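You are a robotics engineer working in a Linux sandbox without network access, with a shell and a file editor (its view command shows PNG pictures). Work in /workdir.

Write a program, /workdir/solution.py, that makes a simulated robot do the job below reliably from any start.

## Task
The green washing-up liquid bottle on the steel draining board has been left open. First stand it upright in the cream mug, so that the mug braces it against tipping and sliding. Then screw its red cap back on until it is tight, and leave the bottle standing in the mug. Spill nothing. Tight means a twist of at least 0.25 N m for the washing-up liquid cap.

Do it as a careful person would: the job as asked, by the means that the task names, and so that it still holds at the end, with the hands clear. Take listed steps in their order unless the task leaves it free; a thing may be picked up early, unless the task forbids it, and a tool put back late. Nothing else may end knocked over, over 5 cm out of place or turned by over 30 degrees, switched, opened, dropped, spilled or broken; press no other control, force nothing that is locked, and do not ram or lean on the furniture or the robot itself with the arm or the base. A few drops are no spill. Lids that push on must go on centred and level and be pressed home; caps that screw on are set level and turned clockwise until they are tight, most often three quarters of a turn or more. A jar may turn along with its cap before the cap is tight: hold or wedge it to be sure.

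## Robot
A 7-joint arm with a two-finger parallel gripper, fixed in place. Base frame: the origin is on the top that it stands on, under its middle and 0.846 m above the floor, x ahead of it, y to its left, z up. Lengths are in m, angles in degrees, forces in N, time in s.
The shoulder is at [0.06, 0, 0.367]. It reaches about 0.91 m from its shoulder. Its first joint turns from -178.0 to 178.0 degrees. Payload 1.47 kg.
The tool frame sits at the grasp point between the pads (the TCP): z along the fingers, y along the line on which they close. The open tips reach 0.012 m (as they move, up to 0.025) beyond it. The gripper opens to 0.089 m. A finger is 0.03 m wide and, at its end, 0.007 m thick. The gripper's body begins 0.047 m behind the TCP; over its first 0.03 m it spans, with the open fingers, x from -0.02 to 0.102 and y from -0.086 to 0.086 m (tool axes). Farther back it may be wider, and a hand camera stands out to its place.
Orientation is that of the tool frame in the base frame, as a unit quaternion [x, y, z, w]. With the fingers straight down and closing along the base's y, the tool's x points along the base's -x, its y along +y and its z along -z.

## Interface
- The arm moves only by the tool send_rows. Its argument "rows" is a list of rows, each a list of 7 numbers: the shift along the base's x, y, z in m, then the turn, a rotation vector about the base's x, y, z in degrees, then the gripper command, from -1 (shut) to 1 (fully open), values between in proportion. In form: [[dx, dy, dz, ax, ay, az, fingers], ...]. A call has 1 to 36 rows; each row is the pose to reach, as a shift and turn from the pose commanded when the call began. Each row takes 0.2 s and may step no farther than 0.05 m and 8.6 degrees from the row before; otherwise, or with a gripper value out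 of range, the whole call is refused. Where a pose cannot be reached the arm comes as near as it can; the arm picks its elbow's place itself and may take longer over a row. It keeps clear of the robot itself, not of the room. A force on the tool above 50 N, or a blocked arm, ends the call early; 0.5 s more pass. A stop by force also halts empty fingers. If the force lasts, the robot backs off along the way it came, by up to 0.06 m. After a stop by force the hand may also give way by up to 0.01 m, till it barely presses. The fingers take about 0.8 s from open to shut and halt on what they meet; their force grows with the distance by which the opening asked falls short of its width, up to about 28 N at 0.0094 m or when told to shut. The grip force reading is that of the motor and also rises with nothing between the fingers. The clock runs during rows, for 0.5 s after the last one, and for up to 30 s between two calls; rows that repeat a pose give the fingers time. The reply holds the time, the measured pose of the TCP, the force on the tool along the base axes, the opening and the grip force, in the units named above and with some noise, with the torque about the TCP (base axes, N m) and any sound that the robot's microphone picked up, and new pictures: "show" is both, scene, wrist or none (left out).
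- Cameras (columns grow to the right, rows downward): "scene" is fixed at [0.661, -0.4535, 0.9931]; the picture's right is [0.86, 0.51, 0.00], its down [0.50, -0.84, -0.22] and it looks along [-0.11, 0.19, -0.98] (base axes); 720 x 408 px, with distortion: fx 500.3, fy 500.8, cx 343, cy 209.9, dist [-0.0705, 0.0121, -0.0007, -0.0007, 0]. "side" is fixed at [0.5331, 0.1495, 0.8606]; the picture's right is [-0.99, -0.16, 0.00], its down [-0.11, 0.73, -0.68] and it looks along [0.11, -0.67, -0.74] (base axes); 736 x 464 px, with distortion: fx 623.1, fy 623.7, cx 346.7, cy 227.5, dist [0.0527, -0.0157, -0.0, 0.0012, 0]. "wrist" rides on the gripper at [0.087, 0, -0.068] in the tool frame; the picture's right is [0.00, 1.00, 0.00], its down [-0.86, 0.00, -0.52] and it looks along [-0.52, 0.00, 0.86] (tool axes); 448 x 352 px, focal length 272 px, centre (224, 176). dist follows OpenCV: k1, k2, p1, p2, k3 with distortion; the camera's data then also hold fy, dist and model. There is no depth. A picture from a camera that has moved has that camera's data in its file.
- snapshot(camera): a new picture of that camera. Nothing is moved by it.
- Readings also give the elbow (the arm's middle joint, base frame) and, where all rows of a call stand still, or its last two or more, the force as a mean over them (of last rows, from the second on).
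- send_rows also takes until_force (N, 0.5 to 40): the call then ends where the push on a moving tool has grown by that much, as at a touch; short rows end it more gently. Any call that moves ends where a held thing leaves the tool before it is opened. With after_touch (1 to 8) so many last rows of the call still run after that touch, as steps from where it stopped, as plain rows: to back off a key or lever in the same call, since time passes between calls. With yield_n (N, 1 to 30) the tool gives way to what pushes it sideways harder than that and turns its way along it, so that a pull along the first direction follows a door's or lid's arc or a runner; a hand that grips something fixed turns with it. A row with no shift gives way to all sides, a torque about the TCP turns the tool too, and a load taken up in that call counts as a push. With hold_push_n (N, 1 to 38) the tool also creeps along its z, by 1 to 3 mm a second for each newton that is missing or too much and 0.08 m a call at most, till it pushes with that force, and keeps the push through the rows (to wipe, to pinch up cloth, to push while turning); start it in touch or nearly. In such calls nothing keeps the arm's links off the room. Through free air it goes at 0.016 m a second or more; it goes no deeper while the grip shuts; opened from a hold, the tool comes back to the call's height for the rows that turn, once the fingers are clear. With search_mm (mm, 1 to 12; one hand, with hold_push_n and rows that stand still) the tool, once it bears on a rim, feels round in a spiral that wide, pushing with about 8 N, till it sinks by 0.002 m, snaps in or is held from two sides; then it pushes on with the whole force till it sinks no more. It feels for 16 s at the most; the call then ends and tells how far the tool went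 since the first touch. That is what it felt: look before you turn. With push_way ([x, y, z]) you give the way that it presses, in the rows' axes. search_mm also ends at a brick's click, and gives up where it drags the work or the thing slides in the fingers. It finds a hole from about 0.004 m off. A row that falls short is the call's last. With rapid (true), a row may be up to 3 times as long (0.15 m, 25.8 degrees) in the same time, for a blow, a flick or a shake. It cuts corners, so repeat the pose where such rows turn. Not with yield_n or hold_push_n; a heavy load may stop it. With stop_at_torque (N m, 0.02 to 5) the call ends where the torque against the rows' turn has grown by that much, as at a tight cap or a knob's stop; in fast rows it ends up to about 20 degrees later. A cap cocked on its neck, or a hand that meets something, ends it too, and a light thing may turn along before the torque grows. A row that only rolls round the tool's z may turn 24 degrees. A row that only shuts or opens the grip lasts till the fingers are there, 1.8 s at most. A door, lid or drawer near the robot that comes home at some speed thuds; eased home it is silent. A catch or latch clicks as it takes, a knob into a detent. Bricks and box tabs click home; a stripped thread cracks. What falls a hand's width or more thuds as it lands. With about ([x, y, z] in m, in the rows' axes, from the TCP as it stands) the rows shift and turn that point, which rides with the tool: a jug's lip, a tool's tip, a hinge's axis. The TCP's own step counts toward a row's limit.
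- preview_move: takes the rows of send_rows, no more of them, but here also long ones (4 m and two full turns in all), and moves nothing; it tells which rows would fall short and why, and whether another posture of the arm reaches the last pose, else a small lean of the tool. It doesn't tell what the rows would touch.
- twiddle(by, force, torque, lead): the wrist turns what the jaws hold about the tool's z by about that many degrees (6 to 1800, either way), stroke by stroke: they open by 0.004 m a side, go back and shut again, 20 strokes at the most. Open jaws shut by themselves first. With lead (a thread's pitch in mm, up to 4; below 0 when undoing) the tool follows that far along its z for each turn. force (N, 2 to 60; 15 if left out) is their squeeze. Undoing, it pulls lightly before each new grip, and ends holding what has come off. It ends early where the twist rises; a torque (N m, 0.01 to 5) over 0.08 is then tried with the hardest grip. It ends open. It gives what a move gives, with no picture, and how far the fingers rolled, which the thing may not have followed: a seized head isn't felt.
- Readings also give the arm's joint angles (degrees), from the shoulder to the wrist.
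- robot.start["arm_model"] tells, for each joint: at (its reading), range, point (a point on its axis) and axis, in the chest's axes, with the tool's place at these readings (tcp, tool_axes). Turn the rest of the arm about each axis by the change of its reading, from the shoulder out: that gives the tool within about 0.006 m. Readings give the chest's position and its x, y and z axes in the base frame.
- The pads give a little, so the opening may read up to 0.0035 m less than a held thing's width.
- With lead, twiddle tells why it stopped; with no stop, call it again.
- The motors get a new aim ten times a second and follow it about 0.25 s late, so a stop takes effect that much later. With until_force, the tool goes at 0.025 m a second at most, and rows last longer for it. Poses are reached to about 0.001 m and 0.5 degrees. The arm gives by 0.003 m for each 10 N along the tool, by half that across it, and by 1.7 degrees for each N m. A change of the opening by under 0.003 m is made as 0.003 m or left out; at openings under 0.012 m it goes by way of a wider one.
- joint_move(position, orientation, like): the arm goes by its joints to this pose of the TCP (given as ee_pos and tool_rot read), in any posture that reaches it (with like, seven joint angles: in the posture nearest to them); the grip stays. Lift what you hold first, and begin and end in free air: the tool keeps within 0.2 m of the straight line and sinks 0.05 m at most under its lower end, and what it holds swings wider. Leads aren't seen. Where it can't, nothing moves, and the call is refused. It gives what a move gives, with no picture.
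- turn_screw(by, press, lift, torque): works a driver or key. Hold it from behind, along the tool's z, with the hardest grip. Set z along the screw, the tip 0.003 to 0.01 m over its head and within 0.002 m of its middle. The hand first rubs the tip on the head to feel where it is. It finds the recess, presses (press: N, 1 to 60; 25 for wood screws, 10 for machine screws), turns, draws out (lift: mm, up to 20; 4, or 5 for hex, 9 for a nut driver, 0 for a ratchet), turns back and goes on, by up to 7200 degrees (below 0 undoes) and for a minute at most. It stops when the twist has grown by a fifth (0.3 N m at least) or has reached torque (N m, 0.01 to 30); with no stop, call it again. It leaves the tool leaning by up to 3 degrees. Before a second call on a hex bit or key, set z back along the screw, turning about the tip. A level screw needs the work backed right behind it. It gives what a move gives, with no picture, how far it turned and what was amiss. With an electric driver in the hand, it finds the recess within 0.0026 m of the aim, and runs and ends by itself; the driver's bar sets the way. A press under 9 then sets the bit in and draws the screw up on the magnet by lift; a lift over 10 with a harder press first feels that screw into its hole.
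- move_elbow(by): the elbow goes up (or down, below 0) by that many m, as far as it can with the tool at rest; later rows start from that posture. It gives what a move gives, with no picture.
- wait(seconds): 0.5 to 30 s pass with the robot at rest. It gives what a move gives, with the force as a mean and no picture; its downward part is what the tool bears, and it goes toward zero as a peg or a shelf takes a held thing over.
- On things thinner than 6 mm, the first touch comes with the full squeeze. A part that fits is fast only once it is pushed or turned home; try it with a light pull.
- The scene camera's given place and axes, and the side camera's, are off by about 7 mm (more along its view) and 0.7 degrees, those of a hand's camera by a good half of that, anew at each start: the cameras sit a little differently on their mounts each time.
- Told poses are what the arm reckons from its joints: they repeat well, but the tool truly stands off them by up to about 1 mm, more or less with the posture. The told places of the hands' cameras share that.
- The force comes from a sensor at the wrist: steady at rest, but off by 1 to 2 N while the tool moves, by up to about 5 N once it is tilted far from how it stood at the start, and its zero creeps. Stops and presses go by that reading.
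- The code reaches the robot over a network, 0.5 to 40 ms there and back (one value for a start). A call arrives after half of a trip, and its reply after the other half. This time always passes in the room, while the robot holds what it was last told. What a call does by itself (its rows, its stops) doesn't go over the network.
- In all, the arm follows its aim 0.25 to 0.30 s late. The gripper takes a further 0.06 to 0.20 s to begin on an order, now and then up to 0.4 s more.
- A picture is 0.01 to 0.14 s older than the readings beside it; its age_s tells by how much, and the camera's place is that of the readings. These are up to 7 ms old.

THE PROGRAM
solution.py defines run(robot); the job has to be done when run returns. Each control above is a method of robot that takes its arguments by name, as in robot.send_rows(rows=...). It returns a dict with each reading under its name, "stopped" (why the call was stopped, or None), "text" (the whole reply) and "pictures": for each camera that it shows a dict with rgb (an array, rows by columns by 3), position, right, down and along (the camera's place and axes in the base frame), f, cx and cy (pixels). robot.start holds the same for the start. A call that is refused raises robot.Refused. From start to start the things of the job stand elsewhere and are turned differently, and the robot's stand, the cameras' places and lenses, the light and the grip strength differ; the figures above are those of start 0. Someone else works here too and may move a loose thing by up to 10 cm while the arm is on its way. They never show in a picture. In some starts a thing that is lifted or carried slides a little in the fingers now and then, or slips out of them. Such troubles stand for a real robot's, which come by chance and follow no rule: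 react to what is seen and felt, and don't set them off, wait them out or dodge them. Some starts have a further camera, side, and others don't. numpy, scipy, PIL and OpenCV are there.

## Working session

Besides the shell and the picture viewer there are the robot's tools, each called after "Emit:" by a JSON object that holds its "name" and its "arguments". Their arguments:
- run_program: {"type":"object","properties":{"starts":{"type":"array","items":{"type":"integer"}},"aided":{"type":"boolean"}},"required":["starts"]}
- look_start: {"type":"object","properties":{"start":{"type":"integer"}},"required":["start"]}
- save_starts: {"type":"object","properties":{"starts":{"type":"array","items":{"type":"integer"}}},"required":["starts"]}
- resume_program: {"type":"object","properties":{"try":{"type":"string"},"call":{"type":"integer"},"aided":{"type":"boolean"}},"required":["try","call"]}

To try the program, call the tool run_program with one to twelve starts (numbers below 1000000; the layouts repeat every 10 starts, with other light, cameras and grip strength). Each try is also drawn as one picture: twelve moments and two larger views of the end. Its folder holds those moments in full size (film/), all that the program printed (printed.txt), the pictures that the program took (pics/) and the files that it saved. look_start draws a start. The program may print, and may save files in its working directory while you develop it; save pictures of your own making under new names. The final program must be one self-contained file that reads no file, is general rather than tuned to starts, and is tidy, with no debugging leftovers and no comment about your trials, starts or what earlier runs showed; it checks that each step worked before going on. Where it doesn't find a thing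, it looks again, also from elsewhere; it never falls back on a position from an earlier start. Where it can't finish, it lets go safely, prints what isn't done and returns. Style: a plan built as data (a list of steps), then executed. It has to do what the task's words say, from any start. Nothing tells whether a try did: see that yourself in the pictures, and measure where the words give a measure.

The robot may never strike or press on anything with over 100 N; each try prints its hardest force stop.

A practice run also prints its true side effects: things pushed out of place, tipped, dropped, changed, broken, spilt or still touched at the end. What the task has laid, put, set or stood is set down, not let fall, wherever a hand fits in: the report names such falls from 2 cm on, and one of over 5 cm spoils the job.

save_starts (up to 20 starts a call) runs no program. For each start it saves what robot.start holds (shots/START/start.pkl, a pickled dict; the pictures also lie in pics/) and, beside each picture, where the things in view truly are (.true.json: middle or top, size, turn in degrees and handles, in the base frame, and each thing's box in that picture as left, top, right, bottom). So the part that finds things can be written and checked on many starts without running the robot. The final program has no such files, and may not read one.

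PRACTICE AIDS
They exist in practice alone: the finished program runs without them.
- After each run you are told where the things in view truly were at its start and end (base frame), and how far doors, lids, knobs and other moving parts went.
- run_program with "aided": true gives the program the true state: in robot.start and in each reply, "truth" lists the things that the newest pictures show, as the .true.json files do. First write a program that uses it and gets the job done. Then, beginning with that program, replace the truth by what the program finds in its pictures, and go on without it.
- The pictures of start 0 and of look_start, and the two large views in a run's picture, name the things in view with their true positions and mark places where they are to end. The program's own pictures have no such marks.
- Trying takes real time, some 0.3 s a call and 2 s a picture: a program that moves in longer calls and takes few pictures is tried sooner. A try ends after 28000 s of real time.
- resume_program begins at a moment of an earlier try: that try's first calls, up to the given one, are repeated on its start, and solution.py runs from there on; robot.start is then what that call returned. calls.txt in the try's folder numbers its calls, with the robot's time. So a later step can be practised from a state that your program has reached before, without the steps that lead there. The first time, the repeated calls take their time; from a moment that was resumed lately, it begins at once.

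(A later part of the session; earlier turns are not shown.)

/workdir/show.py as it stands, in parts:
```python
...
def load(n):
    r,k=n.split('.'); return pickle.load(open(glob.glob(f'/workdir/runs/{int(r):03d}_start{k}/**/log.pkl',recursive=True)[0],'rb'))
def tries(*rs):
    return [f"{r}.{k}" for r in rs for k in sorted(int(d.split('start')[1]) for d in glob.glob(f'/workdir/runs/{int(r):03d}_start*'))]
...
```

```bash
cd /workdir && cat src/job.py
```

```text
# ---------------------------------------------------------------- the job

Load = namedtuple("Load", "name tilt height standoff widths home")
NO_LOAD = Load(None, 30, TRAVEL, 0.0, None, None)


class Job:
    """The steps of the job, and what is known so far about the things."""

    STROKE = 84.0
    NECK_WIDTHS = (0.010, 0.028)
    CAP_WIDTHS = (0.026, 0.033)
    CAP_OFFSETS = sorted(((along, across) for along in (0, 1.3, -1.3, 2.6, -2.6) for across in (0, 2, -2)),
                         key=np.linalg.norm)
    VANTAGES = [(0, 0), (0.06, -0.1), (0.08, 0.1), (-0.08, -0.1), (-0.04, 0.14)]

    def __init__(self, robot):
        self.robot, self.arm = robot, Arm(robot)
        self.load, self.mount = NO_LOAD, np.zeros(6)
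        self.mug = self.handle = self.cap = None
        self.bottle = self.belly = self.heading = self.cap_top = None
        self.twisted, self.mug_turn = False, 0.0

    # Looking

    def wrist_view(self):
        return View(self.arm.reply["pictures"]["wrist"], self.mount)

    def view(self, place, swing=0.0, short=0.0, lift=0.0):
        """Aim the hand camera at a place from above, as far as reach and shelf allow."""
        arm, load, azimuth = self.arm, self.load, bearing(place) + swing
        rot = attitude(azimuth, load.tilt)
        short += load.standoff + 0.0025 * (load.tilt - 30)
        lens = at_height(place, load.height + lift + rot.apply(LENS - CORNER)[2]) - short * level(azimuth)
        arm.rise_to(load.height)
        arm.straighten()
        if load is NO_LOAD:
            arm.opening = FULLY_OPEN
            if arm.wound_up():
                arm.unwind()
        arm.move(within_reach(clear_of_shelf(lens, 0.06), rot, LENS), rot, LENS,
                 step=0.03 if load is NO_LOAD else 0.02, hold=2, show="wrist")
        return self.wrist_view()

    def leads(self, see, last_seen):
        """Places where a thing may be: where it last was, then what wider views suggest."""
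        if last_seen is not None:
            yield last_seen
        self.view(ASIDE)
        circle = see(View(self.robot.snapshot(camera="scene")["pictures"]["scene"]), BOARD_MIDDLE, BOARD_HALF)
        if circle:
            yield circle.middle
        for vantage in BOARD_MIDDLE + self.VANTAGES:
            circle = see(self.view(vantage, lift=0.34 - self.load.height), vantage, 0.25)
            if circle:
                yield circle.middle

    def find(self, name, see, last_seen, **pose):
        """A sighting of a thing from right above it."""
        for place in self.leads(see, last_seen):
            for _ in range(3):
                circle = see(self.view(place, **pose), place, 0.13)
                if not circle:
                    break
                if apart(circle.middle, place) < 0.02:
                    return circle
                place = circle.middle
        raise Failed(f"the {name} is nowhere to be seen")

    def look_in_mug(self, capped, swing=0.0):
        """Measure the mug and the bottle in it; returns the view."""
        rim = self.find("mug", see_mug, self.mug, swing=swing)
        self.mug, view = rim.middle, rim.view
        if capped:
            top = see_cap(view, self.mug, 0.04, MUG_FLOOR + CAP_TOP)
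        else:
            top = see_collar(view, self.mug, 0.04, MUG_FLOOR + COLLAR)
        if not top:
            raise Failed(f"no {'capped' if capped else 'open'} bottle stands in the mug")
        self.bottle = top.middle
        self.belly, self.heading = see_belly(view, self.bottle, MUG_FLOOR)
        self.handle = see_handle(view, self.mug)
        self.cap_top = placed_by_size(top, CAP_RADIUS)[2] if capped else None
        return view

    def held_cap(self, view):
        """The middle of the held cap's lower rim, in the tool frame."""
        self.check_load()
        corner, rot = self.arm.measured()
        disc = see_cap(view, corner[:2], 0.012, corner[2] + CAP_GRIP)
        top = disc and placed_by_size(disc, SHADED_CAP_RADIUS)
        if not disc or abs(top[2] - disc.z) > 0.006:
            raise Failed("the cap has shifted in the hand")
        return CORNER + rot.inv().apply(top - CAP_HEIGHT * UP - corner)

    def bottle_in_mug(self):
        return apart(self.bottle, self.mug) < MUG_RADIUS

    # Handling

    def bottle_tilt(self):
        return max(least_tilt(at_height(self.bottle, TRAVEL), 28), least_tilt(at_height(self.mug, CARRY), 0))

    def work_tilt(self):
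        return least_tilt(at_height(self.mug, TRAVEL), self.STROKE / 2)

    def press_tilt(self):
        return least_tilt(at_height(self.mug, TRAVEL), self.STROKE / 2, range(10, 60, 2))

    def take(self, name, tilt, height, standoff, widths):
        """Note what the fingers have just shut on, and where it came from."""
        self.load = Load(name, tilt, height, standoff, widths, (self.arm.point(), self.arm.rot))
        self.check_load()

    def check_load(self):
        if not self.arm.holds(*self.load.widths):
            raise Failed(f"the {self.load.name} is not in the hand")

    def release(self):
        self.load = NO_LOAD
        self.arm.grip(HALF_OPEN)

    def grip_neck(self, azimuth, tilt):
        arm, above = self.arm, at_height(self.bottle, TRAVEL - 0.015)
        arm.opening = HALF_OPEN
        arm.move(clear_of_shelf(above, 0.06, level(azimuth)), attitude(azimuth, tilt), hold=2, show="wrist")
        collar = see_collar(self.wrist_view(), self.bottle, 0.015, least=0.15)
        if not collar or apart(collar.middle, self.bottle) > 0.005:
            raise Failed("the bottle is not under the hand")
        arm.move(at_height(self.bottle, BOARD + NECK_GRIP), step=0.012, hold=1)
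        arm.grip(0)

    def grip_cap(self, azimuth):
        """Take hold of the cap where it sits on the bottle; returns a press that starts from there."""
        arm = self.arm
        arm.opening = HALF_OPEN
        arm.move(at_height(self.bottle, TRAVEL), attitude(azimuth, self.work_tilt()))
        arm.move(at_height(self.bottle, self.cap_top - CAP_GRIP), step=0.01, hold=2)
        press = Press(arm, CORNER)
        arm.grip(0)
        if not arm.holds(*self.CAP_WIDTHS):
            raise Failed("the cap is not between the fingers")
        return press

    def plan_cap_grip(self):
        """Azimuth, tilt and fingertip place for the cap that best keep clear of mug and bottle."""
        posts = [(self.mug, MUG_RADIUS + MUG_WALL / 2, MUG_RIM), (self.bottle, BELLY_LONG, MUG_FLOOR + MOUTH)]
        posts += [(self.mug + reach * level(self.handle)[:2], HANDLE_WIDTH, HANDLE_TOP + 0.005)
                  for reach in (0.05, HANDLE_REACH - HANDLE_WIDTH)]
        outline, over_mug, options = hand_outline() - CORNER, at_height(self.mug, TRAVEL), []
        for tilt, behind in ((self.work_tilt(), 0.001), (15, 0.005), (0, 0.009)):
            if tilt < 30 and widest_swing(over_mug, tilt, 90) < self.STROKE / 2:
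                continue
            limit = widest_swing(at_height(self.cap, TRAVEL), tilt, 70)
            for swing in range(-limit, limit + 1):
                azimuth = bearing(self.cap) + swing
                grip = at_height(self.cap, BOARD + CAP_HEIGHT - CAP_GRIP) - behind * level(azimuth)
                gap = clearance(grip + attitude(azimuth, tilt).apply(outline), posts)
                cost = 0.1 * abs(swing) + (self.work_tilt() - tilt) + 4000 * max(0.0, 0.018 - gap)
                options.append((cost, azimuth, tilt, behind))
        return min(options)[1:]

    def stand_bottle(self, wanted):
        """Lift the bottle a little by its cap and set it in the mug's middle with this heading."""
        arm = self.arm
        for attempt in range(5):
            self.look_in_mug(capped=True)
            goal = self.mug - 0.002 * level(wanted)[:2]
            turn = axis_gap(wanted, self.heading)
            if abs(turn) < 8 and apart(goal, self.bottle) < 0.0015 + 0.0004 * attempt:
                return
            self.grip_cap(bearing(self.mug) - turn / 2)
            z = arm.point()[2]
            arm.rise_to(z + 0.004, hold=2)
            arm.move(at_height(goal, z + 0.004), about(UP, turn) * arm.rot, step=0.004, hold=1)
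            arm.feel_down(z - 0.004)
            self.release()
        raise Failed("the bottle does not stand as it should")

    def wedge_bottle(self):
        """Bear down on the cap, lean the bottle on its heel and swing its belly into the mug's wall.

        Returns the press and the bottle's axis, from its foot to the cap.
        """
        arm = self.arm
        azimuth = bearing(self.mug) + axis_gap(self.heading, bearing(self.mug))
        heel = at_height(self.bottle, MUG_FLOOR) - FOOT_LONG * level(azimuth)
        lean = -0.012 * level(azimuth)
        rot = attitude(azimuth, self.press_tilt()) * about([0, 0, 1], -90)
        arm.opening = 2 * EDGE[1]
        arm.move(at_height(self.bottle, TRAVEL + 0.005), rot, EDGE, turn=8)
        arm.straighten()
        arm.move(at_height(self.bottle, MUG_FLOOR + CAP_TOP + 0.006), rot, EDGE, step=0.01, hold=2)
        press = Press(arm, EDGE)
        if not arm.feel_down(MUG_FLOOR + CAP_TOP - 0.008, EDGE):
            raise Failed("the cap is not under the fingertips")
        press.point[2] = arm.point(EDGE)[2]
        press.trim(10, gain=0)
        press.go()
        press.trim(LIGHT_PUSH)
        press.point += lean
        press.go()
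        axis = CAP_TOP * UP + lean
        for push, turn in ((FIRM_PUSH - 2, 0), (FIRM_PUSH, 0), (FIRM_PUSH, 22), (FIRM_PUSH, 12)):
            press.trim(push)
            swing = about(UP, -turn)
            press.point, press.rot, axis = heel + swing.apply(press.point - heel), swing * press.rot, swing.apply(axis)
            press.go()
        if abs(press.push() - FIRM_PUSH) > 6:
            raise Failed("the bottle does not bear the push")
        return press, axis

    def twist_cap(self, press, axis, degrees):
        """One brisk turn under the full push, eased by as much as it surges when a tilted hand swings round."""
        full = FULL_PUSH - 0.12 * self.press_tilt()
        half = (FIRM_PUSH + full) / 2
        course = [(half, 0), (full, 0), (full, degrees if degrees <= 25 else degrees / 2)]
        course += [(push, degrees) for push in (full, full, half, FIRM_PUSH - 4)]
        poses = [(press.point + press.lead_for(push), press.lean * about(axis, -turn) * press.rot)
                 for push, turn in course]
        press.rot = about(axis, -degrees) * press.rot
        try:
            self.arm.follow(poses, EDGE, rapid=True)
            press.relax()
        except Failed as reason:
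            print(f"The twist ended early: {reason}")

    def let_go(self):
        """After a failure: put a carried thing back where it came from, and lift the hand clear."""
        arm, load, self.load = self.arm, self.load, NO_LOAD
        if load is not NO_LOAD and arm.holds(*load.widths):
            home, rot = load.home
            if apart(home, arm.point()) > 0.01:
                arm.rise_to(load.height)
                arm.move(within_reach(clear_of_shelf(at_height(home, load.height), 0.11), rot), rot, step=0.02)
                arm.move(at_height(arm.point(), home[2] + 0.025), step=0.005, until_force=3.0)
                arm.move(at_height(home, arm.point()[2]), step=0.015)
            arm.feel_down(home[2] - 0.002, step=0.002)
        elif load is not NO_LOAD:
            setattr(self, load.name, arm.point()[:2])
        if arm.holds(0.005, FULLY_OPEN):
            self.release()
        arm.rise_to(TRAVEL, step=0.01)

    # Steps

    def survey(self):
        view = View(self.robot.start["pictures"]["scene"])
        circles = [see(view, BOARD_MIDDLE, BOARD_HALF) for see in (see_mug, see_collar, see_cap)]
        self.mug, self.bottle, self.cap = (circle and circle.middle for circle in circles)

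    def calibrate(self):
        rims = []
        for pose in (dict(swing=55), dict(short=0.05, lift=0.05), dict(swing=-55)):
            rims.append(self.find("mug", see_mug, self.mug, **pose))
            self.mug = rims[-1].middle
        self.mount = fit_mount(rims)

    def find_bottle(self):
        collar = self.find("bottle", see_collar, self.bottle)
        self.bottle = collar.middle
        self.belly, self.heading = see_belly(collar.view, self.bottle, BOARD)

    def turn_bottle(self):
        """Turn the bottle where it stands until the fingers can reach the flat sides of its neck."""
        for _ in range(4):
            ahead, tilt = bearing(self.bottle), self.bottle_tilt()
            limit = widest_swing(at_height(self.bottle, TRAVEL - 0.015), tilt, 62)
            wanted = axis_gap(self.heading, ahead)
            if abs(wanted) <= limit:
                return
            side, beyond = np.sign(wanted), min(limit, (abs(wanted) - limit) / 2)
            self.grip_neck(ahead + side * limit, tilt)
            self.arm.move(self.arm.point(), attitude(ahead - side * beyond, tilt), turn=5)
            self.release()
            self.find_bottle()
        raise Failed("the bottle does not turn")

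    def pick_bottle(self):
        """Lift the bottle by its tapered neck; a grip that narrows shows that it has slid, and is renewed."""
        arm = self.arm
        for spare_tries in (2, 1, 0):
            ahead, tilt = bearing(self.bottle), self.bottle_tilt()
            self.grip_neck(ahead + axis_gap(self.heading, ahead), tilt)
            self.take("bottle", tilt, CARRY, 0.05, self.NECK_WIDTHS)
            width = arm.reply["width"]
            arm.rise_to(BOARD + NECK_GRIP + 0.025, step=0.008, hold=2)
            self.check_load()
            if arm.reply["width"] > width - 0.001 or not spare_tries:
                break
            self.let_go()
            self.find_bottle()
        arm.move(clear_of_shelf(arm.point(), 0.11), step=0.015)

    def place_bottle(self):
        """Lower the bottle by touch, since it may have slid down in the fingers."""
        arm, standing = self.arm, MUG_FLOOR + NECK_GRIP
        self.mug = self.find("mug", see_mug, self.mug).middle
        arm.move(at_height(self.mug, CARRY), step=0.02, hold=1)
        self.check_load()
        if arm.feel_down(standing + 0.03, force=4.5, step=0.005):
            raise Failed("the bottle met something on its way down")
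        if not arm.feel_down(standing - 0.01, step=0.002):
            raise Failed("the mug's floor was not to be felt")
        self.release()

    def check_bottle(self):
        self.look_in_mug(capped=False)

    def pick_cap(self):
        arm = self.arm
        self.cap = self.find("cap", see_cap, self.cap).middle
        azimuth, tilt, behind = self.plan_cap_grip()
        rot, behind = attitude(azimuth, tilt), behind * level(azimuth)
        arm.opening = HALF_OPEN
        arm.move(at_height(self.cap, TRAVEL) - behind, rot)
        arm.move(at_height(self.cap, BOARD + 0.035) - behind, hold=2, show="wrist")
        disc = see_cap(self.wrist_view(), self.cap, 0.03)
        if not disc or apart(disc.middle, self.cap) > 0.01:
            raise Failed("the cap is not under the hand")
        arm.move(at_height(disc.middle, BOARD + CAP_HEIGHT - CAP_GRIP) - behind, step=0.008, hold=1)
        arm.grip(0)
        self.take("cap", tilt, TRAVEL, 0.01, self.CAP_WIDTHS)
        arm.rise_to(TRAVEL)
        self.check_load()

    def set_cap(self):
        """Lower the cap over the neck; where it lands on the mouth instead, try a little aside."""
        arm = self.arm
        for along, across in self.CAP_OFFSETS:
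            hold = self.held_cap(self.look_in_mug(capped=False, swing=self.STROKE / 2))
            aim = at_height(self.bottle, MUG_FLOOR + MOUTH + 0.006)
            aim += MM * (along * level(self.heading) + across * level(self.heading + 90))
            arm.home_in(aim, at=hold, step=0.012)
            self.check_load()
            if arm.feel_down(MUG_FLOOR + THREAD - 0.008, hold) and arm.point(hold)[2] < MUG_FLOOR + THREAD + 0.005:
                self.release()
                return
        raise Failed("the cap does not go over the neck")

    def screw_cap(self):
        """Turn the cap stroke by stroke under a light push, until the bottle turns along."""
        self.look_in_mug(capped=True)
        for _ in range(8):
            press, before = self.grip_cap(bearing(self.bottle) + self.STROKE / 2), self.heading
            press.trim(LIGHT_PUSH, gain=0)
            press.go()
            for _ in range(2):
                press.trim(LIGHT_PUSH, give=0.7)
                press.rot = about(UP, -self.STROKE / 2) * press.rot
                press.go()
            press.point[2] = self.arm.measured()[0][2] + 0.0005
            press.relax()
            self.release()
            self.look_in_mug(capped=True)
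            if axis_gap(before - self.STROKE / 2, self.heading) > 0 and self.cap_top < MUG_FLOOR + CAP_TOP + 0.003:
                return
        raise Failed("the cap does not seat")

    def tighten(self):
        """Twist the cap on the wedged bottle until the weighted mug clearly turns along with it."""
        for attempt in range(4):
            self.stand_bottle(bearing(self.mug) + 35)
            before = self.handle
            press, axis = self.wedge_bottle()
            self.twist_cap(press, axis, min(25, 28 - self.mug_turn) if self.twisted else 44)
            self.twisted = True
            self.arm.move(self.arm.point(EDGE) - at_height(axis, 0), at=EDGE, step=0.003)
            self.arm.move(at_height(self.arm.point(EDGE), TRAVEL + 0.005), at=EDGE, step=0.004)
            self.look_in_mug(capped=True)
            self.mug_turn += axis_gap(before, self.handle)
            if self.mug_turn >= (9, 7, 5, 3)[attempt]:
                return
        raise Failed("the twist never grew enough to turn the mug")

    def withdraw(self):
        if apart(self.bottle, self.belly) > 0.004 or apart(self.bottle, self.mug) > 0.018:
            self.stand_bottle(self.heading)
        self.view(ASIDE, lift=0.05)


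Step = namedtuple("Step", "aim action tries resume_at unless", defaults=[None])

PLAN = [
    Step("look for the bottle, the mug and the cap", Job.survey, 1, Job.survey),
    Step("calibrate the hand camera on the mug's rim", Job.calibrate, 3, Job.calibrate),
    Step("find the bottle", Job.find_bottle, 2, Job.find_bottle),
    Step("turn the bottle to suit the hand", Job.turn_bottle, 4, Job.find_bottle, unless=Job.bottle_in_mug),
    Step("pick up the bottle", Job.pick_bottle, 8, Job.find_bottle, unless=Job.bottle_in_mug),
    Step("stand the bottle in the mug", Job.place_bottle, 4, Job.find_bottle, unless=Job.bottle_in_mug),
    Step("see the bottle standing in the mug", Job.check_bottle, 3, Job.find_bottle),
    Step("pick up the cap", Job.pick_cap, 8, Job.pick_cap),
    Step("set the cap on the neck", Job.set_cap, 4, Job.pick_cap),
    Step("screw the cap down", Job.screw_cap, 2, Job.pick_cap),
    Step("tighten the cap", Job.tighten, 3, Job.tighten),
    Step("leave the bottle upright and take the hand away", Job.withdraw, 2, Job.withdraw),
]


def run(robot):
    job, failures, index = Job(robot), Counter(), 0
    while index < len(PLAN):
        step = PLAN[index]
        try:
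            if not (step.unless and step.unless(job)):
                step.action(job)
            index += 1
        except (Failed, robot.Refused) as reason:
            print(f"Could not {step.aim}: {reason}")
            try:
                job.let_go()
            except (Failed, robot.Refused) as reason:
                print(f"Could not let go as planned: {reason}")
            failures[index] += 1
            if failures[index] >= step.tries:
                print("Not done: " + "; ".join(left.aim for left in PLAN[index:]))
                return
            index = [other.action for other in PLAN].index(step.resume_at)
    print("The bottle stands in the mug with its cap tight.")
```

```bash
cd /workdir && cat src/view.py src/dbg.py; cat rounds.py det.py show.py exp.sh; ls; ls tries* | tail -20
```

```text
class View:
    """A picture together with its camera's geometry."""

    def __init__(self, picture, mount=np.zeros(6)):
        """The mount is the camera's error in its own axes: a shift (m) and a turn (radians)."""
        told = np.array([picture["right"], picture["down"], picture["along"]], float)
        self.picture = picture
        self.position = np.array(picture["position"], float) + mount[:3] @ told
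        self.axes = Rotation.from_rotvec(mount[3:]).as_matrix() @ told

    def colours(self, x, y, z):
        """Colours of the points with these coordinates; NaN for those outside the picture."""
        picture = self.picture
        local = (np.stack(np.broadcast_arrays(x, y, z), -1) - self.position) @ self.axes.T
        depth = np.maximum(local[..., 2], 1e-3)
        a, b = local[..., 0] / depth, local[..., 1] / depth
        k1, k2, p1, p2, k3 = picture.get("dist", (0, 0, 0, 0, 0))
        r2 = np.minimum(a * a + b * b, 1.5)
        radial = 1 + r2 * (k1 + r2 * (k2 + r2 * k3))
        u = (a * radial + 2 * p1 * a * b + p2 * (r2 + 2 * a * a)) * picture["f"]
        v = (b * radial + 2 * p2 * a * b + p1 * (r2 + 2 * b * b)) * picture.get("fy", picture["f"])
        pixels = [v + picture["cy"], u + picture["cx"]]
        channels = np.moveaxis(np.asarray(picture["rgb"], np.float32), -1, 0)
        return np.stack([ndimage.map_coordinates(channel, pixels, order=1, cval=np.nan)
                         for channel in channels], -1)

    def plan(self, middle, half, z):
        """The picture laid out in millimetre cells on the level plane at z."""
        offsets = MM * np.arange(-round(half / MM), round(half / MM) + 1)
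        return self.colours(middle[0] + offsets[:, None], middle[1] + offsets[None, :], z)

    def spokes(self, middle, radii, z):
        """Colours along rays that run out from a point of the level plane at z."""
        return self.colours(middle[0] + SPOKES[:, :1] * radii, middle[1] + SPOKES[:, 1:] * radii, z)


def redness(colours):
    """From 0 to 1 for the red of the cap and the collar, in light or in shade."""
    red, green, blue = np.moveaxis(np.nan_to_num(colours), -1, 0)
    return np.clip((red - green - np.abs(green - blue)) / (red + 30) / 0.35, 0, 1)


def slope(image):
    """Gradient over the cells of a plan, as complex numbers."""
    return ndimage.gaussian_filter(image, 1, order=(1, 0)) + 1j * ndimage.gaussian_filter(image, 1, order=(0, 1))


def edge_field(colours):
    """Edges as complex numbers: length up to 1 for their clarity, angle twice their normal's."""
    field = np.nan_to_num(sum(slope(colours[..., channel]) ** 2 for channel in range(3)))
    return field / (np.abs(field) + 12)


def sample(image, cells):
    """Values of a plan at cells given as complex offsets from its middle."""
    middle = len(image) // 2
    return ndimage.map_coordinates(image, [cells.real + middle, cells.imag + middle], order=1)


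def band(inner, outer, turns=0):
    """Kernel that averages over a ring; with 2 turns it matches edges that run round the ring."""
    x, y = MM * np.mgrid[-45:46, -45:46]
    ring = (np.hypot(x, y) >= inner) & (np.hypot(x, y) <= outer)
    return ring * np.exp(-1j * turns * np.arctan2(y, x)) / ring.sum()


def best_match(image, kernel, middle):
    """Place and score of the kernel's best match in a plan around the middle."""
    scores = fftconvolve(image, kernel, "same").real
    cell = np.unravel_index(scores.argmax(), scores.shape)
    return middle + MM * (np.array(cell) - len(scores) // 2), scores.max()


def outward_slope(values):
    return ndimage.gaussian_filter1d(values, 0.4 * MM / SPOKE_PITCH, axis=1, order=1)


def red_outline(colours):
    return outward_slope(1.5 * colours[..., 1] - colours[..., 0])


def rim_outline(colours):
    edges = np.sqrt(np.linalg.norm(outward_slope(colours), axis=-1))
    half_wall = round(MUG_WALL / 2 / SPOKE_PITCH)
    return np.roll(edges, half_wall, 1) + np.roll(edges, -half_wall, 1)


def fit_circle(view, middle, radius, z, outline, wall=0.0):
    """Fit a circle to the strongest edge on each spoke.

    Where an upright wall below the circle faces the camera, its foot is the edge that shows.
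    """
    terms = np.column_stack([SPOKES, np.ones(len(SPOKES))])
    for span in (3 * MM, 2 * MM, 1.5 * MM):
        radii = radius + np.arange(-span - 4 * MM, span + 4 * MM, SPOKE_PITCH)
        facing = SPOKES @ (view.position[:2] - middle) > radius
        colours = view.spokes(middle, radii, z - wall * facing[:, None])
        edges = np.nan_to_num(outline(colours)) * (np.abs(radii - radius) < span)
        found, clarity = radii[edges.argmax(1)] - radius, edges.max(1)
        weight = np.minimum(1, clarity / (0.5 * np.percentile(clarity, 75) + 1e-9)) ** 2
        change = MM * least_squares(lambda guess: weight * (terms @ guess - found / MM), np.zeros(3),
                                    loss="cauchy", f_scale=0.3).x
        middle, radius = middle + change[:2], radius + change[2]
    return Circle(middle, radius, z, view)


def placed_by_size(circle, true_radius):
    """Where a circle of known size has to be for it to look as it does."""
    lens = circle.view.position
    return lens + (at_height(circle.middle, circle.z) - lens) * true_radius / circle.radius


def see_mug(view, near, half):
    """The mug's rim, or None."""
    kernel = sum(band(edge - 0.8 * MM, edge + 0.8 * MM, 2) / 2
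                 for edge in (MUG_RADIUS - MUG_WALL / 2, MUG_RADIUS + MUG_WALL / 2))
    middle, score = best_match(edge_field(view.plan(near, half + 0.045, MUG_RIM)), kernel, near)
    return fit_circle(view, middle, MUG_RADIUS, MUG_RIM, rim_outline) if score > 0.56 else None


def see_cap(view, near, half, z=BOARD + CAP_HEIGHT):
    """The cap's top, a red disc at about this height, or None."""
    kernel = band(0, 0.013) - band(0.018, 0.022)
    middle, score = best_match(redness(view.plan(near, half + 0.025, z)), kernel, near)
    return fit_circle(view, middle, CAP_RADIUS, z, red_outline, CAP_HEIGHT) if score > 0.65 else None


def see_collar(view, near, half, z=BOARD + COLLAR, least=0.27):
    """The red ring round the open bottle's neck, or None."""
    kernel = band(0.0125, 0.0155) - band(0, 0.008) - band(0.019, 0.023)
    middle, score = best_match(redness(view.plan(near, half + 0.025, z)), kernel, near)
    return fit_circle(view, middle, COLLAR_RADIUS, z, red_outline) if score > least else None


def see_belly(view, near, foot):
    """Middle and long axis (azimuth) of the bottle's oval belly, which is bluer than the mug."""
    colours = view.plan(near, 0.05, foot + BELLY)
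    bare = ndimage.maximum_filter(redness(colours), 5) < 0.5
    edges = edge_field(colours) * bare
    blueness = np.nan_to_num(np.log((colours[..., 2] + 10) / (colours[..., 0] + 10)))
    fading = -slope(blueness) * bare
    fading /= np.abs(fading) + 0.05

    turns = np.exp(1j * np.radians(np.arange(180)))[:, None]
    oval = turns * (SPOKES @ [BELLY_LONG, 1j * BELLY_SHORT]) / MM
    normals = turns * (SPOKES @ [BELLY_SHORT, 1j * BELLY_LONG])
    normals /= np.abs(normals)
    slant = np.abs((oval / normals).imag) + 3
    fits = []
    for offset in 1.5 * (np.array(list(np.ndindex(9, 9))) - 4):
        outline = oval + offset @ [1, 1j]
        match = sample(edges, outline) / normals ** 2 + sample(fading, outline + normals) / normals
        scores = ndimage.gaussian_filter1d((match.real * slant).sum(1), 3, mode="wrap")
        fits.append((scores.max(), near + MM * offset, float(scores.argmax())))
    return max(fits, key=lambda fit: fit[0])[1:]


def see_handle(view, mug):
    """Azimuth of the mug's handle: a yellowish bar with two straight edges."""
    colours = view.plan(mug, 0.08, HANDLE_TOP)
    yellowness = np.nan_to_num(np.log((colours[..., 1] + 10) / (colours[..., 2] + 10)))
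    edges, fading = edge_field(colours), -slope(yellowness)
    fading /= np.abs(fading) + 0.01
    turns = np.exp(1j * np.radians(np.arange(360)))[:, None]
    scores = 0
    for normals in (1j * turns, -1j * turns):
        side = turns * np.arange(46, 66) + normals * HANDLE_WIDTH / 2 / MM
        scores += (sample(edges, side) / normals ** 2 + sample(fading, side) / normals).real.mean(1)
    return float(scores.argmax())


def fit_mount(rims):
    """The hand camera's mounting error that makes several sightings of the mug's rim agree."""
    usual = np.array([0.0025, 0.0025, 0.008, 0.005, 0.005, 0.006])
    sightings = [rim.view.axes @ (placed_by_size(rim, MUG_RADIUS) - rim.view.position) for rim in rims]

    def misfit(error):
        views = [View(rim.view.picture, error * usual) for rim in rims]
        places = np.array([view.position + seen @ view.axes for view, seen in zip(views, sightings)])
        return np.append((places - at_height(places.mean(0), MUG_RIM)) / (0.5 * MM), error)

    fit = least_squares(misfit, np.zeros(6))
    if np.abs(fit.fun).max() > 5:
        raise Failed("the views of the mug disagree")
    return fit.x * usual


# ---------------------------------------------------------------- moving



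import pickle, sys, traceback
class Spy:
    def __init__(s,robot):
        s.r=robot; s.start=robot.start; s.Refused=robot.Refused; s.truth={}; s.log=[]; globals().update(SPY=s); s.note('start',robot.start,{})
    def note(s,name,o,k):
        t=o.get('truth') or []; t=t['things'] if isinstance(t,dict) else t
        now={x['name']:x for x in t}; s.truth.update(now)
        who=[f.name for f in traceback.extract_stack() if hasattr(Job,f.name) and f.name!='__init__']
        s.log.append(dict(name=name,who=who,o={a:b for a,b in o.items() if a not in('truth','arm_model')},truth=now,k={a:b for a,b in k.items() if a!='rows'}))
    def __getattr__(s,name):
        def f(**k):
            o=getattr(s.r,name)(**k); s.note(name,o,k); return o
        return f
_run=run
SCORES=[]
_bm=best_match
def best_match(image,kernel,middle):
    r=_bm(image,kernel,middle); st=traceback.extract_stack()
    SCORES.append((st[-2].name,[f.name for f in st if hasattr(Job,f.name)],float(r[1]),r[0].tolist(),len(SPY.log)-1)); return r
def run(robot):
    global SPY
    SPY=spy=Spy(robot)
    try: _run(spy)
    finally: pickle.dump(spy.log,open('log.pkl','wb')); pickle.dump(SCORES,open('scores.pkl','wb'))
from summ import *
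for n in tries(*sys.argv[1:]):
    L=load(n); turned=None; prev=None; out=[]
    for i,e in enumerate(L):
        t=e['truth']; who=e['who'] or ['']
        if BN in t and CN in t:
            cb=t[CN]['yaw']-t[BN]['yaw']
            if who[0]=='set_cap': turned=0
            elif turned is not None and prev is not None: turned-=wrap(cb-prev)
            prev=cb
            M=(t.get('mug') or t.get(MN) or {}).get('yaw',np.nan); B=t[BN]['yaw']
            if 'wedge_bottle' in who and 'wedge_bottle' not in L[i-1]['who']:
                mu=t.get('mug'); mc=np.array(t[MN]['top'][:2]) if MN in t else np.array(mu['centre'][:2])-0.0182*np.array([np.cos(np.radians(M)),np.sin(np.radians(M))])
                h=np.radians(wrap(B,180)); d=(np.array(t[BN]['centre'][:2])-mc)*1000
                pre=f"off {d@[np.cos(h),np.sin(h)]:.1f},{d@[-np.sin(h),np.cos(h)]:.1f}"; B0=B
            if e['k'].get('rapid'):
                st=e['o']['stopped'] or ''
                out.append(f"[{i}] {pre} jamB{wrap(last[2]-B0):.0f} {last[0]:.0f}>{turned:.0f} B{wrap(B-last[2]):.0f} M{wrap(M-last[1]):.0f} F{last[3]:.1f}>{e['o']['ft_force'][2]:.1f} "+(f"r{st[15]}@{st.split(' at ')[1][:2]}" if ' at ' in st else st[:30]))
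            last=(turned,M,B,e['o'].get('mean force',e['o'].get('ft_force',[0,0,0]))[2])
    print(n,'\n      '.join(out))
from show import *
L=load(sys.argv[1]); key=sys.argv[2]; lo,hi=(int(sys.argv[3]),int(sys.argv[4])) if len(sys.argv)>3 else (0,999)
for i,e in enumerate(L):
    o=e['o']
    if 'ee_pos' in o and (e['who'] or [''])[0].startswith(key) and lo<=i<=hi:
        R=Rot.from_quat(o['tool_rot']); z=R.apply([0,0,1])
        print(i,'az%.0f ti%.0f'%(np.degrees(np.arctan2(z[1],z[0])),np.degrees(np.arccos(-z[2]))),'q',*[round(v) for v in o['joint angles']],'F',*o['ft_force'],'T',*o['wrist_torque'],tt(e['truth']),(o['stopped'] or '')[8:40],[l[:200] for l in o['text'].split('\n') if 'reach' in l] or '')
import pickle,sys,glob,numpy as np
from scipy.spatial.transform import Rotation as Rot
def load(n):
    r,k=n.split('.'); return pickle.load(open(glob.glob(f'/workdir/runs/{int(r):03d}_start{k}/**/log.pkl',recursive=True)[0],'rb'))
def tries(*rs):
    return [f"{r}.{k}" for r in rs for k in sorted(int(d.split('start')[1]) for d in glob.glob(f'/workdir/runs/{int(r):03d}_start*'))]
def tt(t):
    out=[]
    for k,n in (('B','washing-up liquid bottle'),('M','china mug'),('C','washing-up liquid cap')):
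        x=t.get(n)
        if x: out.append('%s %s %s%s'%(k,','.join(str(round(v*1000)) for v in x.get('centre',x.get('top'))),round(x.get('yaw',0)),' t%s'%x['tilt'] if x.get('tilt') else ''))
    return ' | '.join(out)
if __name__=='__main__':
    L=load(sys.argv[1]); lo,hi=(int(sys.argv[2]),int(sys.argv[3])) if len(sys.argv)>2 else (0,999)
    for i,e in enumerate(L):
        o=e['o']
        if not lo<=i<=hi or 'ee_pos' not in o: continue
        c=np.array(o['ee_pos'])+Rot.from_quat(o['tool_rot']).apply([-0.0145,0,0.0255])
        print(i,'%.0f'%o['t'],(e['who'] or [''])[0][:8],','.join('%.0f'%v for v in c*1000),'F%.1f'%o['ft_force'][2],'w%.1f'%(o['width']*1000),'*' if o.get('pictures') else '',tt(e['truth']),(o['stopped'] or '')[15:50],'OOR' if 'out of reach' in o['text'] else '')
cd /workdir; sh build.sh; cat src/exp.py >> solution.py; echo "$1" >> solution.py; [ -z "$2" ] || sed -i "$2" solution.py
build.sh
cam.py
det.py
devlib.py
e1.py
e10.py
e11.py
e12.py
e13.py
e14.py
e15.py
e16.py
e17.py
e18.py
e19.py
e2.py
e20.py
e21.py
e22.py
e23.py
e24.py
e25.py
e26.py
e3.py
e4.py
e5.py
e6.py
e7.py
e8.py
e9.py
exp.sh
exp2.sh
g2.py
g3.py
g4.py
gal.py
jr.py
kin.py
last.sh
mont.py
pics
rounds.py
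runs
scores.py
shots
show.py
solution.py
src
src_aided
src_v33
start0
summ.py
t1.py
t2.py
t3.py
t4.py
t5.py
t6.py
t7.py
vls: cannot access 'tries*': No such file or directory
```

```bash
cd /workdir && python3 rounds.py 58; python3 det.py 58.68 tight 85 125
```

```text
58.50 [107] off -0.2,-1.0 jamB-26 251>271 B-23 M-19 F24.4>22.3 
58.58 [109] off -2.2,-0.3 jamB-24 249>269 B-21 M-17 F25.2>21.6 
58.60 [110] off -1.0,0.3 jamB-26 253>258 B-5 M-1 F24.9>0.3 
      [134] off -2.2,-0.5 jamB-29 258>268 B-15 M-12 F24.6>21.3 
58.61 [99] off -1.3,-0.6 jamB-25 251>270 B-21 M-12 F24.4>4.1 
58.62 [96] off -1.3,-0.6 jamB-26 254>270 B-26 M-17 F24.8>22.1 
58.63 [114] off -1.9,0.4 jamB-26 252>268 B-25 M-15 F25.1>22.0 
58.64 [109] off -2.2,-0.2 jamB-24 252>269 B-26 M-21 F24.8>21.0 
58.65 [98] off -1.7,-1.4 jamB-23 250>271 B-19 M-16 F24.6>22.9 
58.66 [98] off -1.0,0.2 jamB-27 253>271 B-25 M-15 F25.1>22.9 
58.67 [107] off 0.0,0.0 jamB-26 253>271 B-26 M-16 F24.5>20.7 
58.68 [97] off -1.6,-1.6 jamB-24 253>254 B-6 M-2 F25.2>0.0 
      [121] off -2.2,-0.3 jamB-25 255>261 B-11 M-8 F24.2>-1.9 r5@50
58.69 [106] off -0.7,1.2 jamB-29 251>271 B-19 M-17 F25.4>21.8 
85 az-43 ti30 q 8 31 -25 99 -7 27 39 F 0.7 0.0 -0.4 T -0.05 0.07 -0.03 B 717,-182,150 -161 | M 718,-180,59 31 | C 717,-182,237 164  
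86 az-43 ti30 q 9 29 -25 97 -8 31 38 F 0.3 -0.1 -0.6 T -0.03 0.02 0.0 B 717,-182,150 -161 | M 718,-180,59 31 | C 717,-182,237 164  
87 az-16 ti30 q -8 18 -7 112 5 20 -3 F 0.5 0.2 -0.6 T -0.06 0.02 -0.01 B 717,-182,150 -161 | M 718,-180,59 31 | C 717,-182,237 164  
88 az21 ti10 q -31 36 18 76 -5 61 -124 F 0.5 0.0 0.2 T -0.01 0.09 0.01 B 717,-182,150 -161 | M 718,-180,59 31 | C 717,-182,237 164  
89 az21 ti10 q -31 37 18 78 -6 58 -124 F 0.2 0.0 0.1 T -0.01 0.04 0.02 B 717,-182,150 -161 | M 718,-180,59 31 | C 717,-182,237 164  
90 az21 ti10 q -31 37 18 79 -6 58 -124 F 0.0 0.1 0.8 T -0.02 0.02 0.01 B 717,-182,150 -161 | M 718,-180,59 31 | C 717,-182,237 164 in row 10: the force on the tool 
91 az17 ti11 q -32 36 18 81 -6 55 -125 F 0.3 -0.5 9.6 T 0.13 -0.12 0.01 B 717,-181,150 -161 | M 718,-180,59 31 | C 717,-181,237 164  
92 az19 ti11 q -33 35 19 83 -5 55 -126 F 1.1 0.5 13.9 T 0.13 -0.26 0.01 B 712,-183,151 -161 t3 | M 718,-180,59 31 | C 707,-185,238 164 t3  
93 az18 ti11 q -33 34 19 85 -5 54 -126 F 1.4 1.0 22.6 T 0.24 -0.47 0.02 B 712,-183,151 -161 t3 | M 718,-180,59 31 | C 707,-184,238 164 t3  
94 az18 ti11 q -33 34 19 84 -5 55 -126 F 1.7 0.8 25.2 T 0.25 -0.5 0.02 B 712,-183,151 -161 t3 | M 718,-180,59 31 | C 707,-184,238 164 t3  
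95 az-3 ti10 q -27 33 13 85 -6 53 -102 F 2.4 0.2 24.9 T 0.14 -0.51 0.04 B 712,-191,151 177 t3 | M 718,-180,59 31 | C 708,-191,238 142 t3  
96 az-14 ti10 q -24 32 10 86 -6 52 -90 F 2.1 0.9 25.0 T 0.18 -0.54 0.13 B 712,-191,151 175 t3 | M 718,-180,59 31 | C 707,-191,238 135 t3  
97 az-58 ti7 q -13 36 -1 81 -5 58 -44 F 0.4 -0.2 0.0 T 0.01 0.06 0.0 B 714,-192,151 169 t1 | M 718,-182,59 29 | C 711,-191,238 128 t1  
98 az-43 ti9 q -14 34 -1 82 -5 56 -44 F -0.1 -0.3 -0.2 T 0.03 0.0 0.01 B 716,-191,150 169 | M 718,-182,59 29 | C 717,-191,237 128  
99 az-43 ti9 q -14 37 -1 78 -5 58 -44 F 0.2 0.0 -0.3 T -0.03 0.03 0.01 B 716,-192,150 169 | M 718,-182,59 29 | C 716,-192,237 128  
100 az-43 ti9 q -14 36 -1 75 -4 61 -45 F 0.6 0.0 -0.3 T -0.02 0.1 -0.01 B 716,-192,150 169 | M 718,-182,59 29 | C 716,-192,237 128  
101 az-15 ti30 q -9 18 -7 112 5 20 -4 F 0.3 -0.3 -0.2 T 0.02 0.03 0.03 B 716,-192,150 169 | M 718,-182,59 29 | C 716,-192,237 128  
102 az-16 ti30 q -8 18 -7 112 5 20 -3 F 0.7 -0.1 0.0 T 0.0 0.1 0.01 B 716,-192,150 169 | M 718,-182,59 29 | C 716,-192,237 128  
103 az-31 ti30 q 0 26 -17 100 -3 25 19 F 0.3 -0.2 -0.4 T -0.01 0.03 0.01 B 716,-192,150 169 | M 718,-182,59 29 | C 716,-192,237 128  
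104 az-31 ti30 q 0 29 -17 102 -2 21 20 F 0.6 -0.1 -0.4 T -0.03 0.05 -0.01 B 716,-192,150 169 | M 718,-182,59 29 | C 716,-192,237 128  
105 az-31 ti30 q 0 29 -17 102 -2 21 19 F 0.2 0.0 -0.2 T -0.02 0.03 0.01 B 716,-192,150 169 | M 718,-182,59 29 | C 716,-193,237 128  
106 az-31 ti30 q 0 29 -17 102 -2 22 19 F 0.4 0.0 -1.2 T -0.03 0.05 0.0 B 716,-192,154 169 | M 718,-182,59 29 | C 716,-193,241 128  
107 az-1 ti30 q -25 28 9 102 11 22 -27 F 0.1 -0.2 -1.2 T 0.0 0.0 0.03 B 716,-183,155 -161 | M 718,-182,59 29 | C 716,-183,242 159  
108 az-1 ti30 q -25 28 9 102 11 22 -27 F 0.1 -0.1 0.3 T -0.01 0.02 0.02 B 716,-183,150 -161 | M 718,-182,59 29 | C 716,-183,237 158 in row 8: the force on the tool  
109 az-1 ti30 q -25 28 9 102 11 22 -27 F 0.4 -0.1 -0.2 T -0.02 0.03 0.02 B 716,-183,150 -161 | M 718,-182,59 29 | C 716,-183,237 158  
110 az-1 ti30 q -24 25 9 100 10 26 -26 F 0.2 -0.2 -0.4 T 0.0 0.01 0.03 B 716,-183,150 -161 | M 718,-182,59 29 | C 716,-183,237 158  
111 az-15 ti30 q -14 18 -2 112 2 20 -1 F 0.2 0.0 -0.4 T -0.02 0.01 0.01 B 716,-183,150 -161 | M 718,-182,59 29 | C 716,-183,237 158  
112 az22 ti10 q -35 37 24 76 -9 62 -125 F 0.7 -0.2 -0.6 T 0.03 0.08 0.02 B 716,-183,150 -161 | M 718,-182,59 29 | C 716,-183,237 158  
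113 az22 ti10 q -35 38 24 78 -9 59 -125 F 0.4 0.1 -0.3 T -0.03 0.06 0.01 B 716,-183,150 -161 | M 718,-182,59 29 | C 716,-183,237 158  
114 az22 ti10 q -35 38 24 78 -9 58 -125 F 0.1 0.0 0.6 T -0.01 0.04 0.02 B 716,-183,150 -161 | M 718,-182,59 29 | C 716,-183,237 158 in row 9: the force on the tool  
115 az21 ti11 q -36 38 24 80 -9 57 -125 F 0.1 0.1 8.7 T 0.08 -0.07 0.03 B 716,-183,150 -161 | M 718,-182,59 29 | C 716,-183,237 158  
116 az20 ti11 q -37 36 24 83 -8 55 -126 F 1.6 0.5 14.6 T 0.21 -0.17 0.02 B 712,-185,151 -161 t3 | M 718,-182,59 29 | C 708,-187,238 158 t3  
117 az20 ti11 q -37 36 24 84 -8 55 -126 F 1.9 1.1 21.4 T 0.29 -0.31 0.02 B 711,-185,151 -161 t3 | M 718,-182,59 29 | C 707,-187,238 158 t3  
118 az20 ti11 q -37 36 24 83 -9 56 -126 F 1.8 1.1 24.9 T 0.27 -0.45 0.02 B 711,-185,151 -161 t3 | M 718,-182,59 29 | C 707,-187,238 158 t3  
119 az-2 ti10 q -32 33 18 85 -9 53 -103 F 2.1 0.8 23.8 T 0.12 -0.5 0.04 B 712,-192,151 178 t3 | M 718,-182,59 29 | C 707,-192,238 137 t3  
120 az-11 ti10 q -29 32 15 86 -9 52 -90 F 1.9 1.5 24.2 T 0.1 -0.56 0.14 B 712,-193,151 174 t3 | M 718,-182,59 29 | C 709,-194,238 132 t3  
121 az-30 ti10 q -22 32 9 88 -9 50 -65 F 0.4 0.2 -1.9 T -0.05 0.06 0.01 B 713,-187,151 163 t5 | M 718,-185,59 21 | C 710,-180,238 115 t5 in row 5: the force on the tool  
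122 az-30 ti10 q -22 35 9 84 -9 52 -65 F 0.2 0.0 -0.4 T -0.02 0.03 0.0 B 715,-202,151 163 t5 | M 718,-185,59 21 | C 713,-209,238 114 t5  
123 az-30 ti10 q -22 33 9 81 -9 58 -66 F 0.7 0.0 -0.5 T -0.03 0.11 0.0 B 715,-196,150 163 t1 | M 718,-185,59 21 | C 714,-198,237 114 t1  
124 az-16 ti30 q -13 18 -2 112 1 20 -1 F 0.3 -0.2 -0.6 T -0.01 -0.01 0.02 B 716,-194,150 163 | M 718,-185,59 21 | C 716,-194,237 114  
```

```bash
cd /workdir && cat > edge.py <<'EOF'
from show import *
BN,CN='washing-up liquid bottle','washing-up liquid cap'
for n in tries(*sys.argv[1:]):
    L=load(n)
    for i,e in enumerate(L):
        o=e['o']
        if 'ee_pos' in o and ('wedge_bottle' in e['who'] or e['k'].get('rapid')) and CN in e['truth']:
            R=Rot.from_quat(o['tool_rot']); c=np.array(e['truth'][CN]['centre'])+[0,0,0.008]
            loc=R.inv().apply(c-np.array(o['ee_pos']))*1000
            if o['ft_force'][2]>5 or e['k'].get('rapid') or o['stopped']:
                F=R.inv().apply(o['ft_force']); T=R.inv().apply(o['wrist_torque'])
                print(n,i,'cap top in tool %.1f %.1f %.1f'%tuple(loc),'w%.1f g%.1f'%(o['width']*1000,o['grip_force']),'F',np.round(F,1),'T',np.round(T,2),'RAPID' if e['k'].get('rapid') else '',(o['stopped'] or '')[:70])
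EOF
python3 edge.py 58 | grep -E "^58\.(68|60|61|62|66) "
```

```text
58.60 103 cap top in tool 0.4 13.6 24.8 w25.6 g0.1 F [ 0.3 -0.2 -1. ] T [-0.02 -0.05 -0.01]  stopped in row 10: the force on the tool changed by as much as was ask
58.60 104 cap top in tool 0.3 14.5 24.3 w26.0 g1.1 F [ 0.1  2.1 -8.8] T [-0.2  -0.01  0.02]  
58.60 105 cap top in tool 0.4 14.7 24.4 w26.4 g2.4 F [  0.6   4.  -14.5] T [-0.33 -0.01  0.01]  
58.60 106 cap top in tool 0.0 14.9 24.4 w27.2 g4.3 F [  0.4   6.  -22.1] T [-0.49  0.1   0.02]  
58.60 107 cap top in tool 0.1 14.8 24.4 w27.2 g4.4 F [  0.8   6.3 -23.8] T [-0.55  0.02  0.02]  
58.60 108 cap top in tool -0.2 15.4 24.1 w27.2 g3.9 F [  0.4   6.5 -24.3] T [-0.52  0.09 -0.  ]  
58.60 109 cap top in tool -0.1 16.2 24.3 w27.2 g3.8 F [  1.7   6.2 -24.3] T [-0.55  0.22 -0.08]  
58.60 110 cap top in tool 10.4 28.9 3.2 w32.0 g1.3 F [-0.  -0.4 -0.4] T [-0.09 -0.02 -0.01] RAPID 
58.60 127 cap top in tool 0.2 13.9 24.8 w26.4 g0.2 F [ 0.2 -0.  -0.8] T [ 0.01 -0.05  0.  ]  stopped in row 10: the force on the tool changed by as much as was ask
58.60 128 cap top in tool -0.0 12.6 23.8 w27.2 g1.3 F [ 0.8  1.9 -9.3] T [-0.12  0.05 -0.01]  
58.60 129 cap top in tool -0.7 14.9 23.9 w27.6 g2.4 F [  0.5   3.9 -14.1] T [-0.31  0.03  0.02]  
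58.60 130 cap top in tool 0.1 15.4 23.8 w28.0 g4.3 F [  1.    6.2 -21.6] T [-0.48  0.13  0.02]  
58.60 131 cap top in tool -0.5 15.5 23.8 w28.4 g4.6 F [  0.9   7.  -23.9] T [-0.49  0.06  0.01]  
58.60 132 cap top in tool 0.3 16.0 24.0 w28.4 g4.3 F [  1.1   6.5 -24.4] T [-0.56  0.06 -0.01]  
58.60 133 cap top in tool -0.4 16.7 24.2 w28.0 g4.5 F [  1.6   5.6 -23.9] T [-0.6   0.17 -0.1 ]  
58.60 134 cap top in tool 0.5 16.0 24.1 w27.2 g3.5 F [  1.2   4.6 -20.8] T [-0.53  0.03 -0.15] RAPID 
58.61 92 cap top in tool -0.8 13.5 25.1 w25.6 g0.0 F [-0.2  0.4 -1. ] T [ 0.07  0.04 -0.  ]  stopped in row 10: the force on the tool changed by as much as was ask
58.61 93 cap top in tool -1.0 13.6 24.5 w26.0 g1.2 F [ 0.5  1.8 -9.6] T [-0.15  0.1   0.01]  
58.61 94 cap top in tool -0.8 14.7 24.8 w26.9 g2.3 F [ -0.1   4.  -13.8] T [-0.26  0.12  0.  ]  
58.61 95 cap top in tool -1.1 15.2 24.7 w27.3 g3.8 F [  0.8   6.4 -23.2] T [-0.47  0.19  0.04]  
58.61 96 cap top in tool -1.1 14.8 24.3 w27.3 g4.0 F [  0.6   6.4 -24.5] T [-0.47  0.17  0.03]  
58.61 97 cap top in tool -1.2 14.7 24.2 w27.3 g4.0 F [  0.4   6.5 -24.5] T [-0.48  0.21  0.03]  
58.61 98 cap top in tool -0.4 15.6 24.5 w27.3 g4.1 F [  1.8   6.3 -23.8] T [-0.46  0.28 -0.04]  
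58.61 99 cap top in tool 3.0 6.9 4.2 w29.2 g8.0 F [-0.2  0.6 -4.1] T [0.03 0.03 0.  ] RAPID 
58.62 89 cap top in tool -0.4 13.9 24.8 w26.0 g0.1 F [ 0.3  0.5 -0.9] T [ 0.05 -0.04 -0.02]  stopped in row 9: the force on the tool changed by as much as was aske
58.62 90 cap top in tool -0.4 14.6 24.4 w27.2 g2.4 F [ 0.3  4.5 -7. ] T [-0.21 -0.05 -0.  ]  
58.62 91 cap top in tool 0.0 15.1 24.6 w28.1 g4.3 F [  0.4   7.5 -12.3] T [-0.33  0.01 -0.  ]  
58.62 92 cap top in tool 0.1 15.6 24.3 w29.2 g6.7 F [  0.4  11.2 -18.3] T [-0.51 -0.01 -0.  ]  
58.62 93 cap top in tool -0.5 16.5 24.5 w29.6 g7.1 F [  0.4  12.4 -20.9] T [-0.58  0.04  0.01]  
58.62 94 cap top in tool -0.2 16.8 24.5 w29.6 g7.3 F [  0.5  12.2 -20.7] T [-0.58  0.11  0.03]  
58.62 95 cap top in tool -0.5 16.4 24.2 w29.9 g7.2 F [  1.1  12.5 -21.4] T [-0.62  0.23 -0.04]  
58.62 96 cap top in tool -0.5 16.6 24.0 w29.2 g6.3 F [  1.9  10.9 -19.2] T [-0.56  0.18 -0.16] RAPID 
58.66 91 cap top in tool -1.2 14.3 25.1 w26.4 g0.1 F [ 0. -0. -1.] T [ 0.01  0.01 -0.01]  stopped in row 10: the force on the tool changed by as much as was ask
58.66 92 cap top in tool -1.1 12.7 24.0 w27.3 g1.3 F [  0.5   2.3 -11.3] T [-0.15  0.07 -0.01]  
58.66 93 cap top in tool -1.2 15.4 24.4 w27.6 g2.2 F [  0.3   4.3 -15. ] T [-0.29  0.07  0.01]  
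58.66 94 cap top in tool -1.1 14.9 24.1 w28.5 g3.9 F [  0.6   6.9 -22.8] T [-0.45  0.14  0.02]  
58.66 95 cap top in tool -0.5 15.8 24.4 w28.5 g4.6 F [  0.7   7.3 -25.4] T [-0.47  0.11  0.02]  
58.66 96 cap top in tool -1.2 16.1 24.4 w28.5 g4.1 F [  0.6   6.3 -24.4] T [-0.54  0.09 -0.  ]  
58.66 97 cap top in tool -0.8 16.0 24.3 w28.5 g4.5 F [  1.3   6.7 -24.2] T [-0.53  0.18 -0.11]  
58.66 98 cap top in tool -0.1 15.2 24.1 w27.3 g3.6 F [  1.8   4.9 -22.4] T [-0.44 -0.02 -0.15] RAPID 
58.68 90 cap top in tool -0.9 13.4 25.4 w25.8 g0.1 F [ 0.1  0.2 -0.8] T [ 0.03 -0.01 -0.01]  stopped in row 10: the force on the tool changed by as much as was ask
58.68 91 cap top in tool -0.8 14.3 25.0 w26.2 g1.6 F [-0.7  1.9 -9.4] T [-0.16  0.08  0.01]  
58.68 92 cap top in tool -0.3 14.8 24.9 w27.0 g2.3 F [  0.    3.8 -13.4] T [-0.29  0.03 -0.  ]  
58.68 93 cap top in tool -0.4 15.3 24.7 w27.7 g3.5 F [  0.3   6.1 -21.8] T [-0.52  0.07 -0.  ]  
58.68 94 cap top in tool -0.3 15.2 24.6 w27.7 g4.5 F [ -0.    6.6 -24.4] T [-0.56  0.06 -0.  ]  
58.68 95 cap top in tool -1.0 14.7 24.6 w27.7 g4.1 F [  0.2   6.7 -24.1] T [-0.5   0.16 -0.01]  
58.68 96 cap top in tool -0.6 15.4 24.6 w27.7 g3.9 F [  1.3   6.2 -24.3] T [-0.48  0.32 -0.07]  
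58.68 97 cap top in tool 12.3 24.0 4.7 w31.5 g1.3 F [0.2 0.4 0. ] T [ 0.04 -0.05 -0.01] RAPID 
58.68 114 cap top in tool -1.1 13.9 25.3 w25.5 g0.0 F [-0.   0.2 -0.6] T [ 0.04  0.01 -0.02]  stopped in row 9: the force on the tool changed by as much as was aske
58.68 115 cap top in tool -1.5 13.5 24.8 w25.8 g1.2 F [ 0.   1.7 -8.5] T [-0.09  0.05 -0.02]  
58.68 116 cap top in tool -1.7 15.4 24.9 w26.2 g2.4 F [ -0.2   4.4 -14. ] T [-0.24  0.13  0.01]  
58.68 117 cap top in tool -1.1 15.1 24.7 w27.4 g3.9 F [  0.2   6.3 -20.6] T [-0.4   0.15  0.01]  
58.68 118 cap top in tool -1.2 15.1 24.6 w27.4 g4.2 F [  0.2   6.6 -24.1] T [-0.52  0.08 -0.  ]  
58.68 119 cap top in tool -1.0 15.2 24.4 w27.4 g3.8 F [  0.6   6.2 -23.1] T [-0.5   0.12 -0.02]  
58.68 120 cap top in tool -0.7 17.6 24.9 w27.4 g4.0 F [  1.9   5.9 -23.5] T [-0.53  0.24 -0.1 ]  
58.68 121 cap top in tool 14.0 19.0 7.4 w33.8 g10.3 F [ 0.4 -0.1  1.9] T [ 0.02 -0.07 -0.02] RAPID stopped in row 5: the force on the tool passed its limit at 50 N (the 
```

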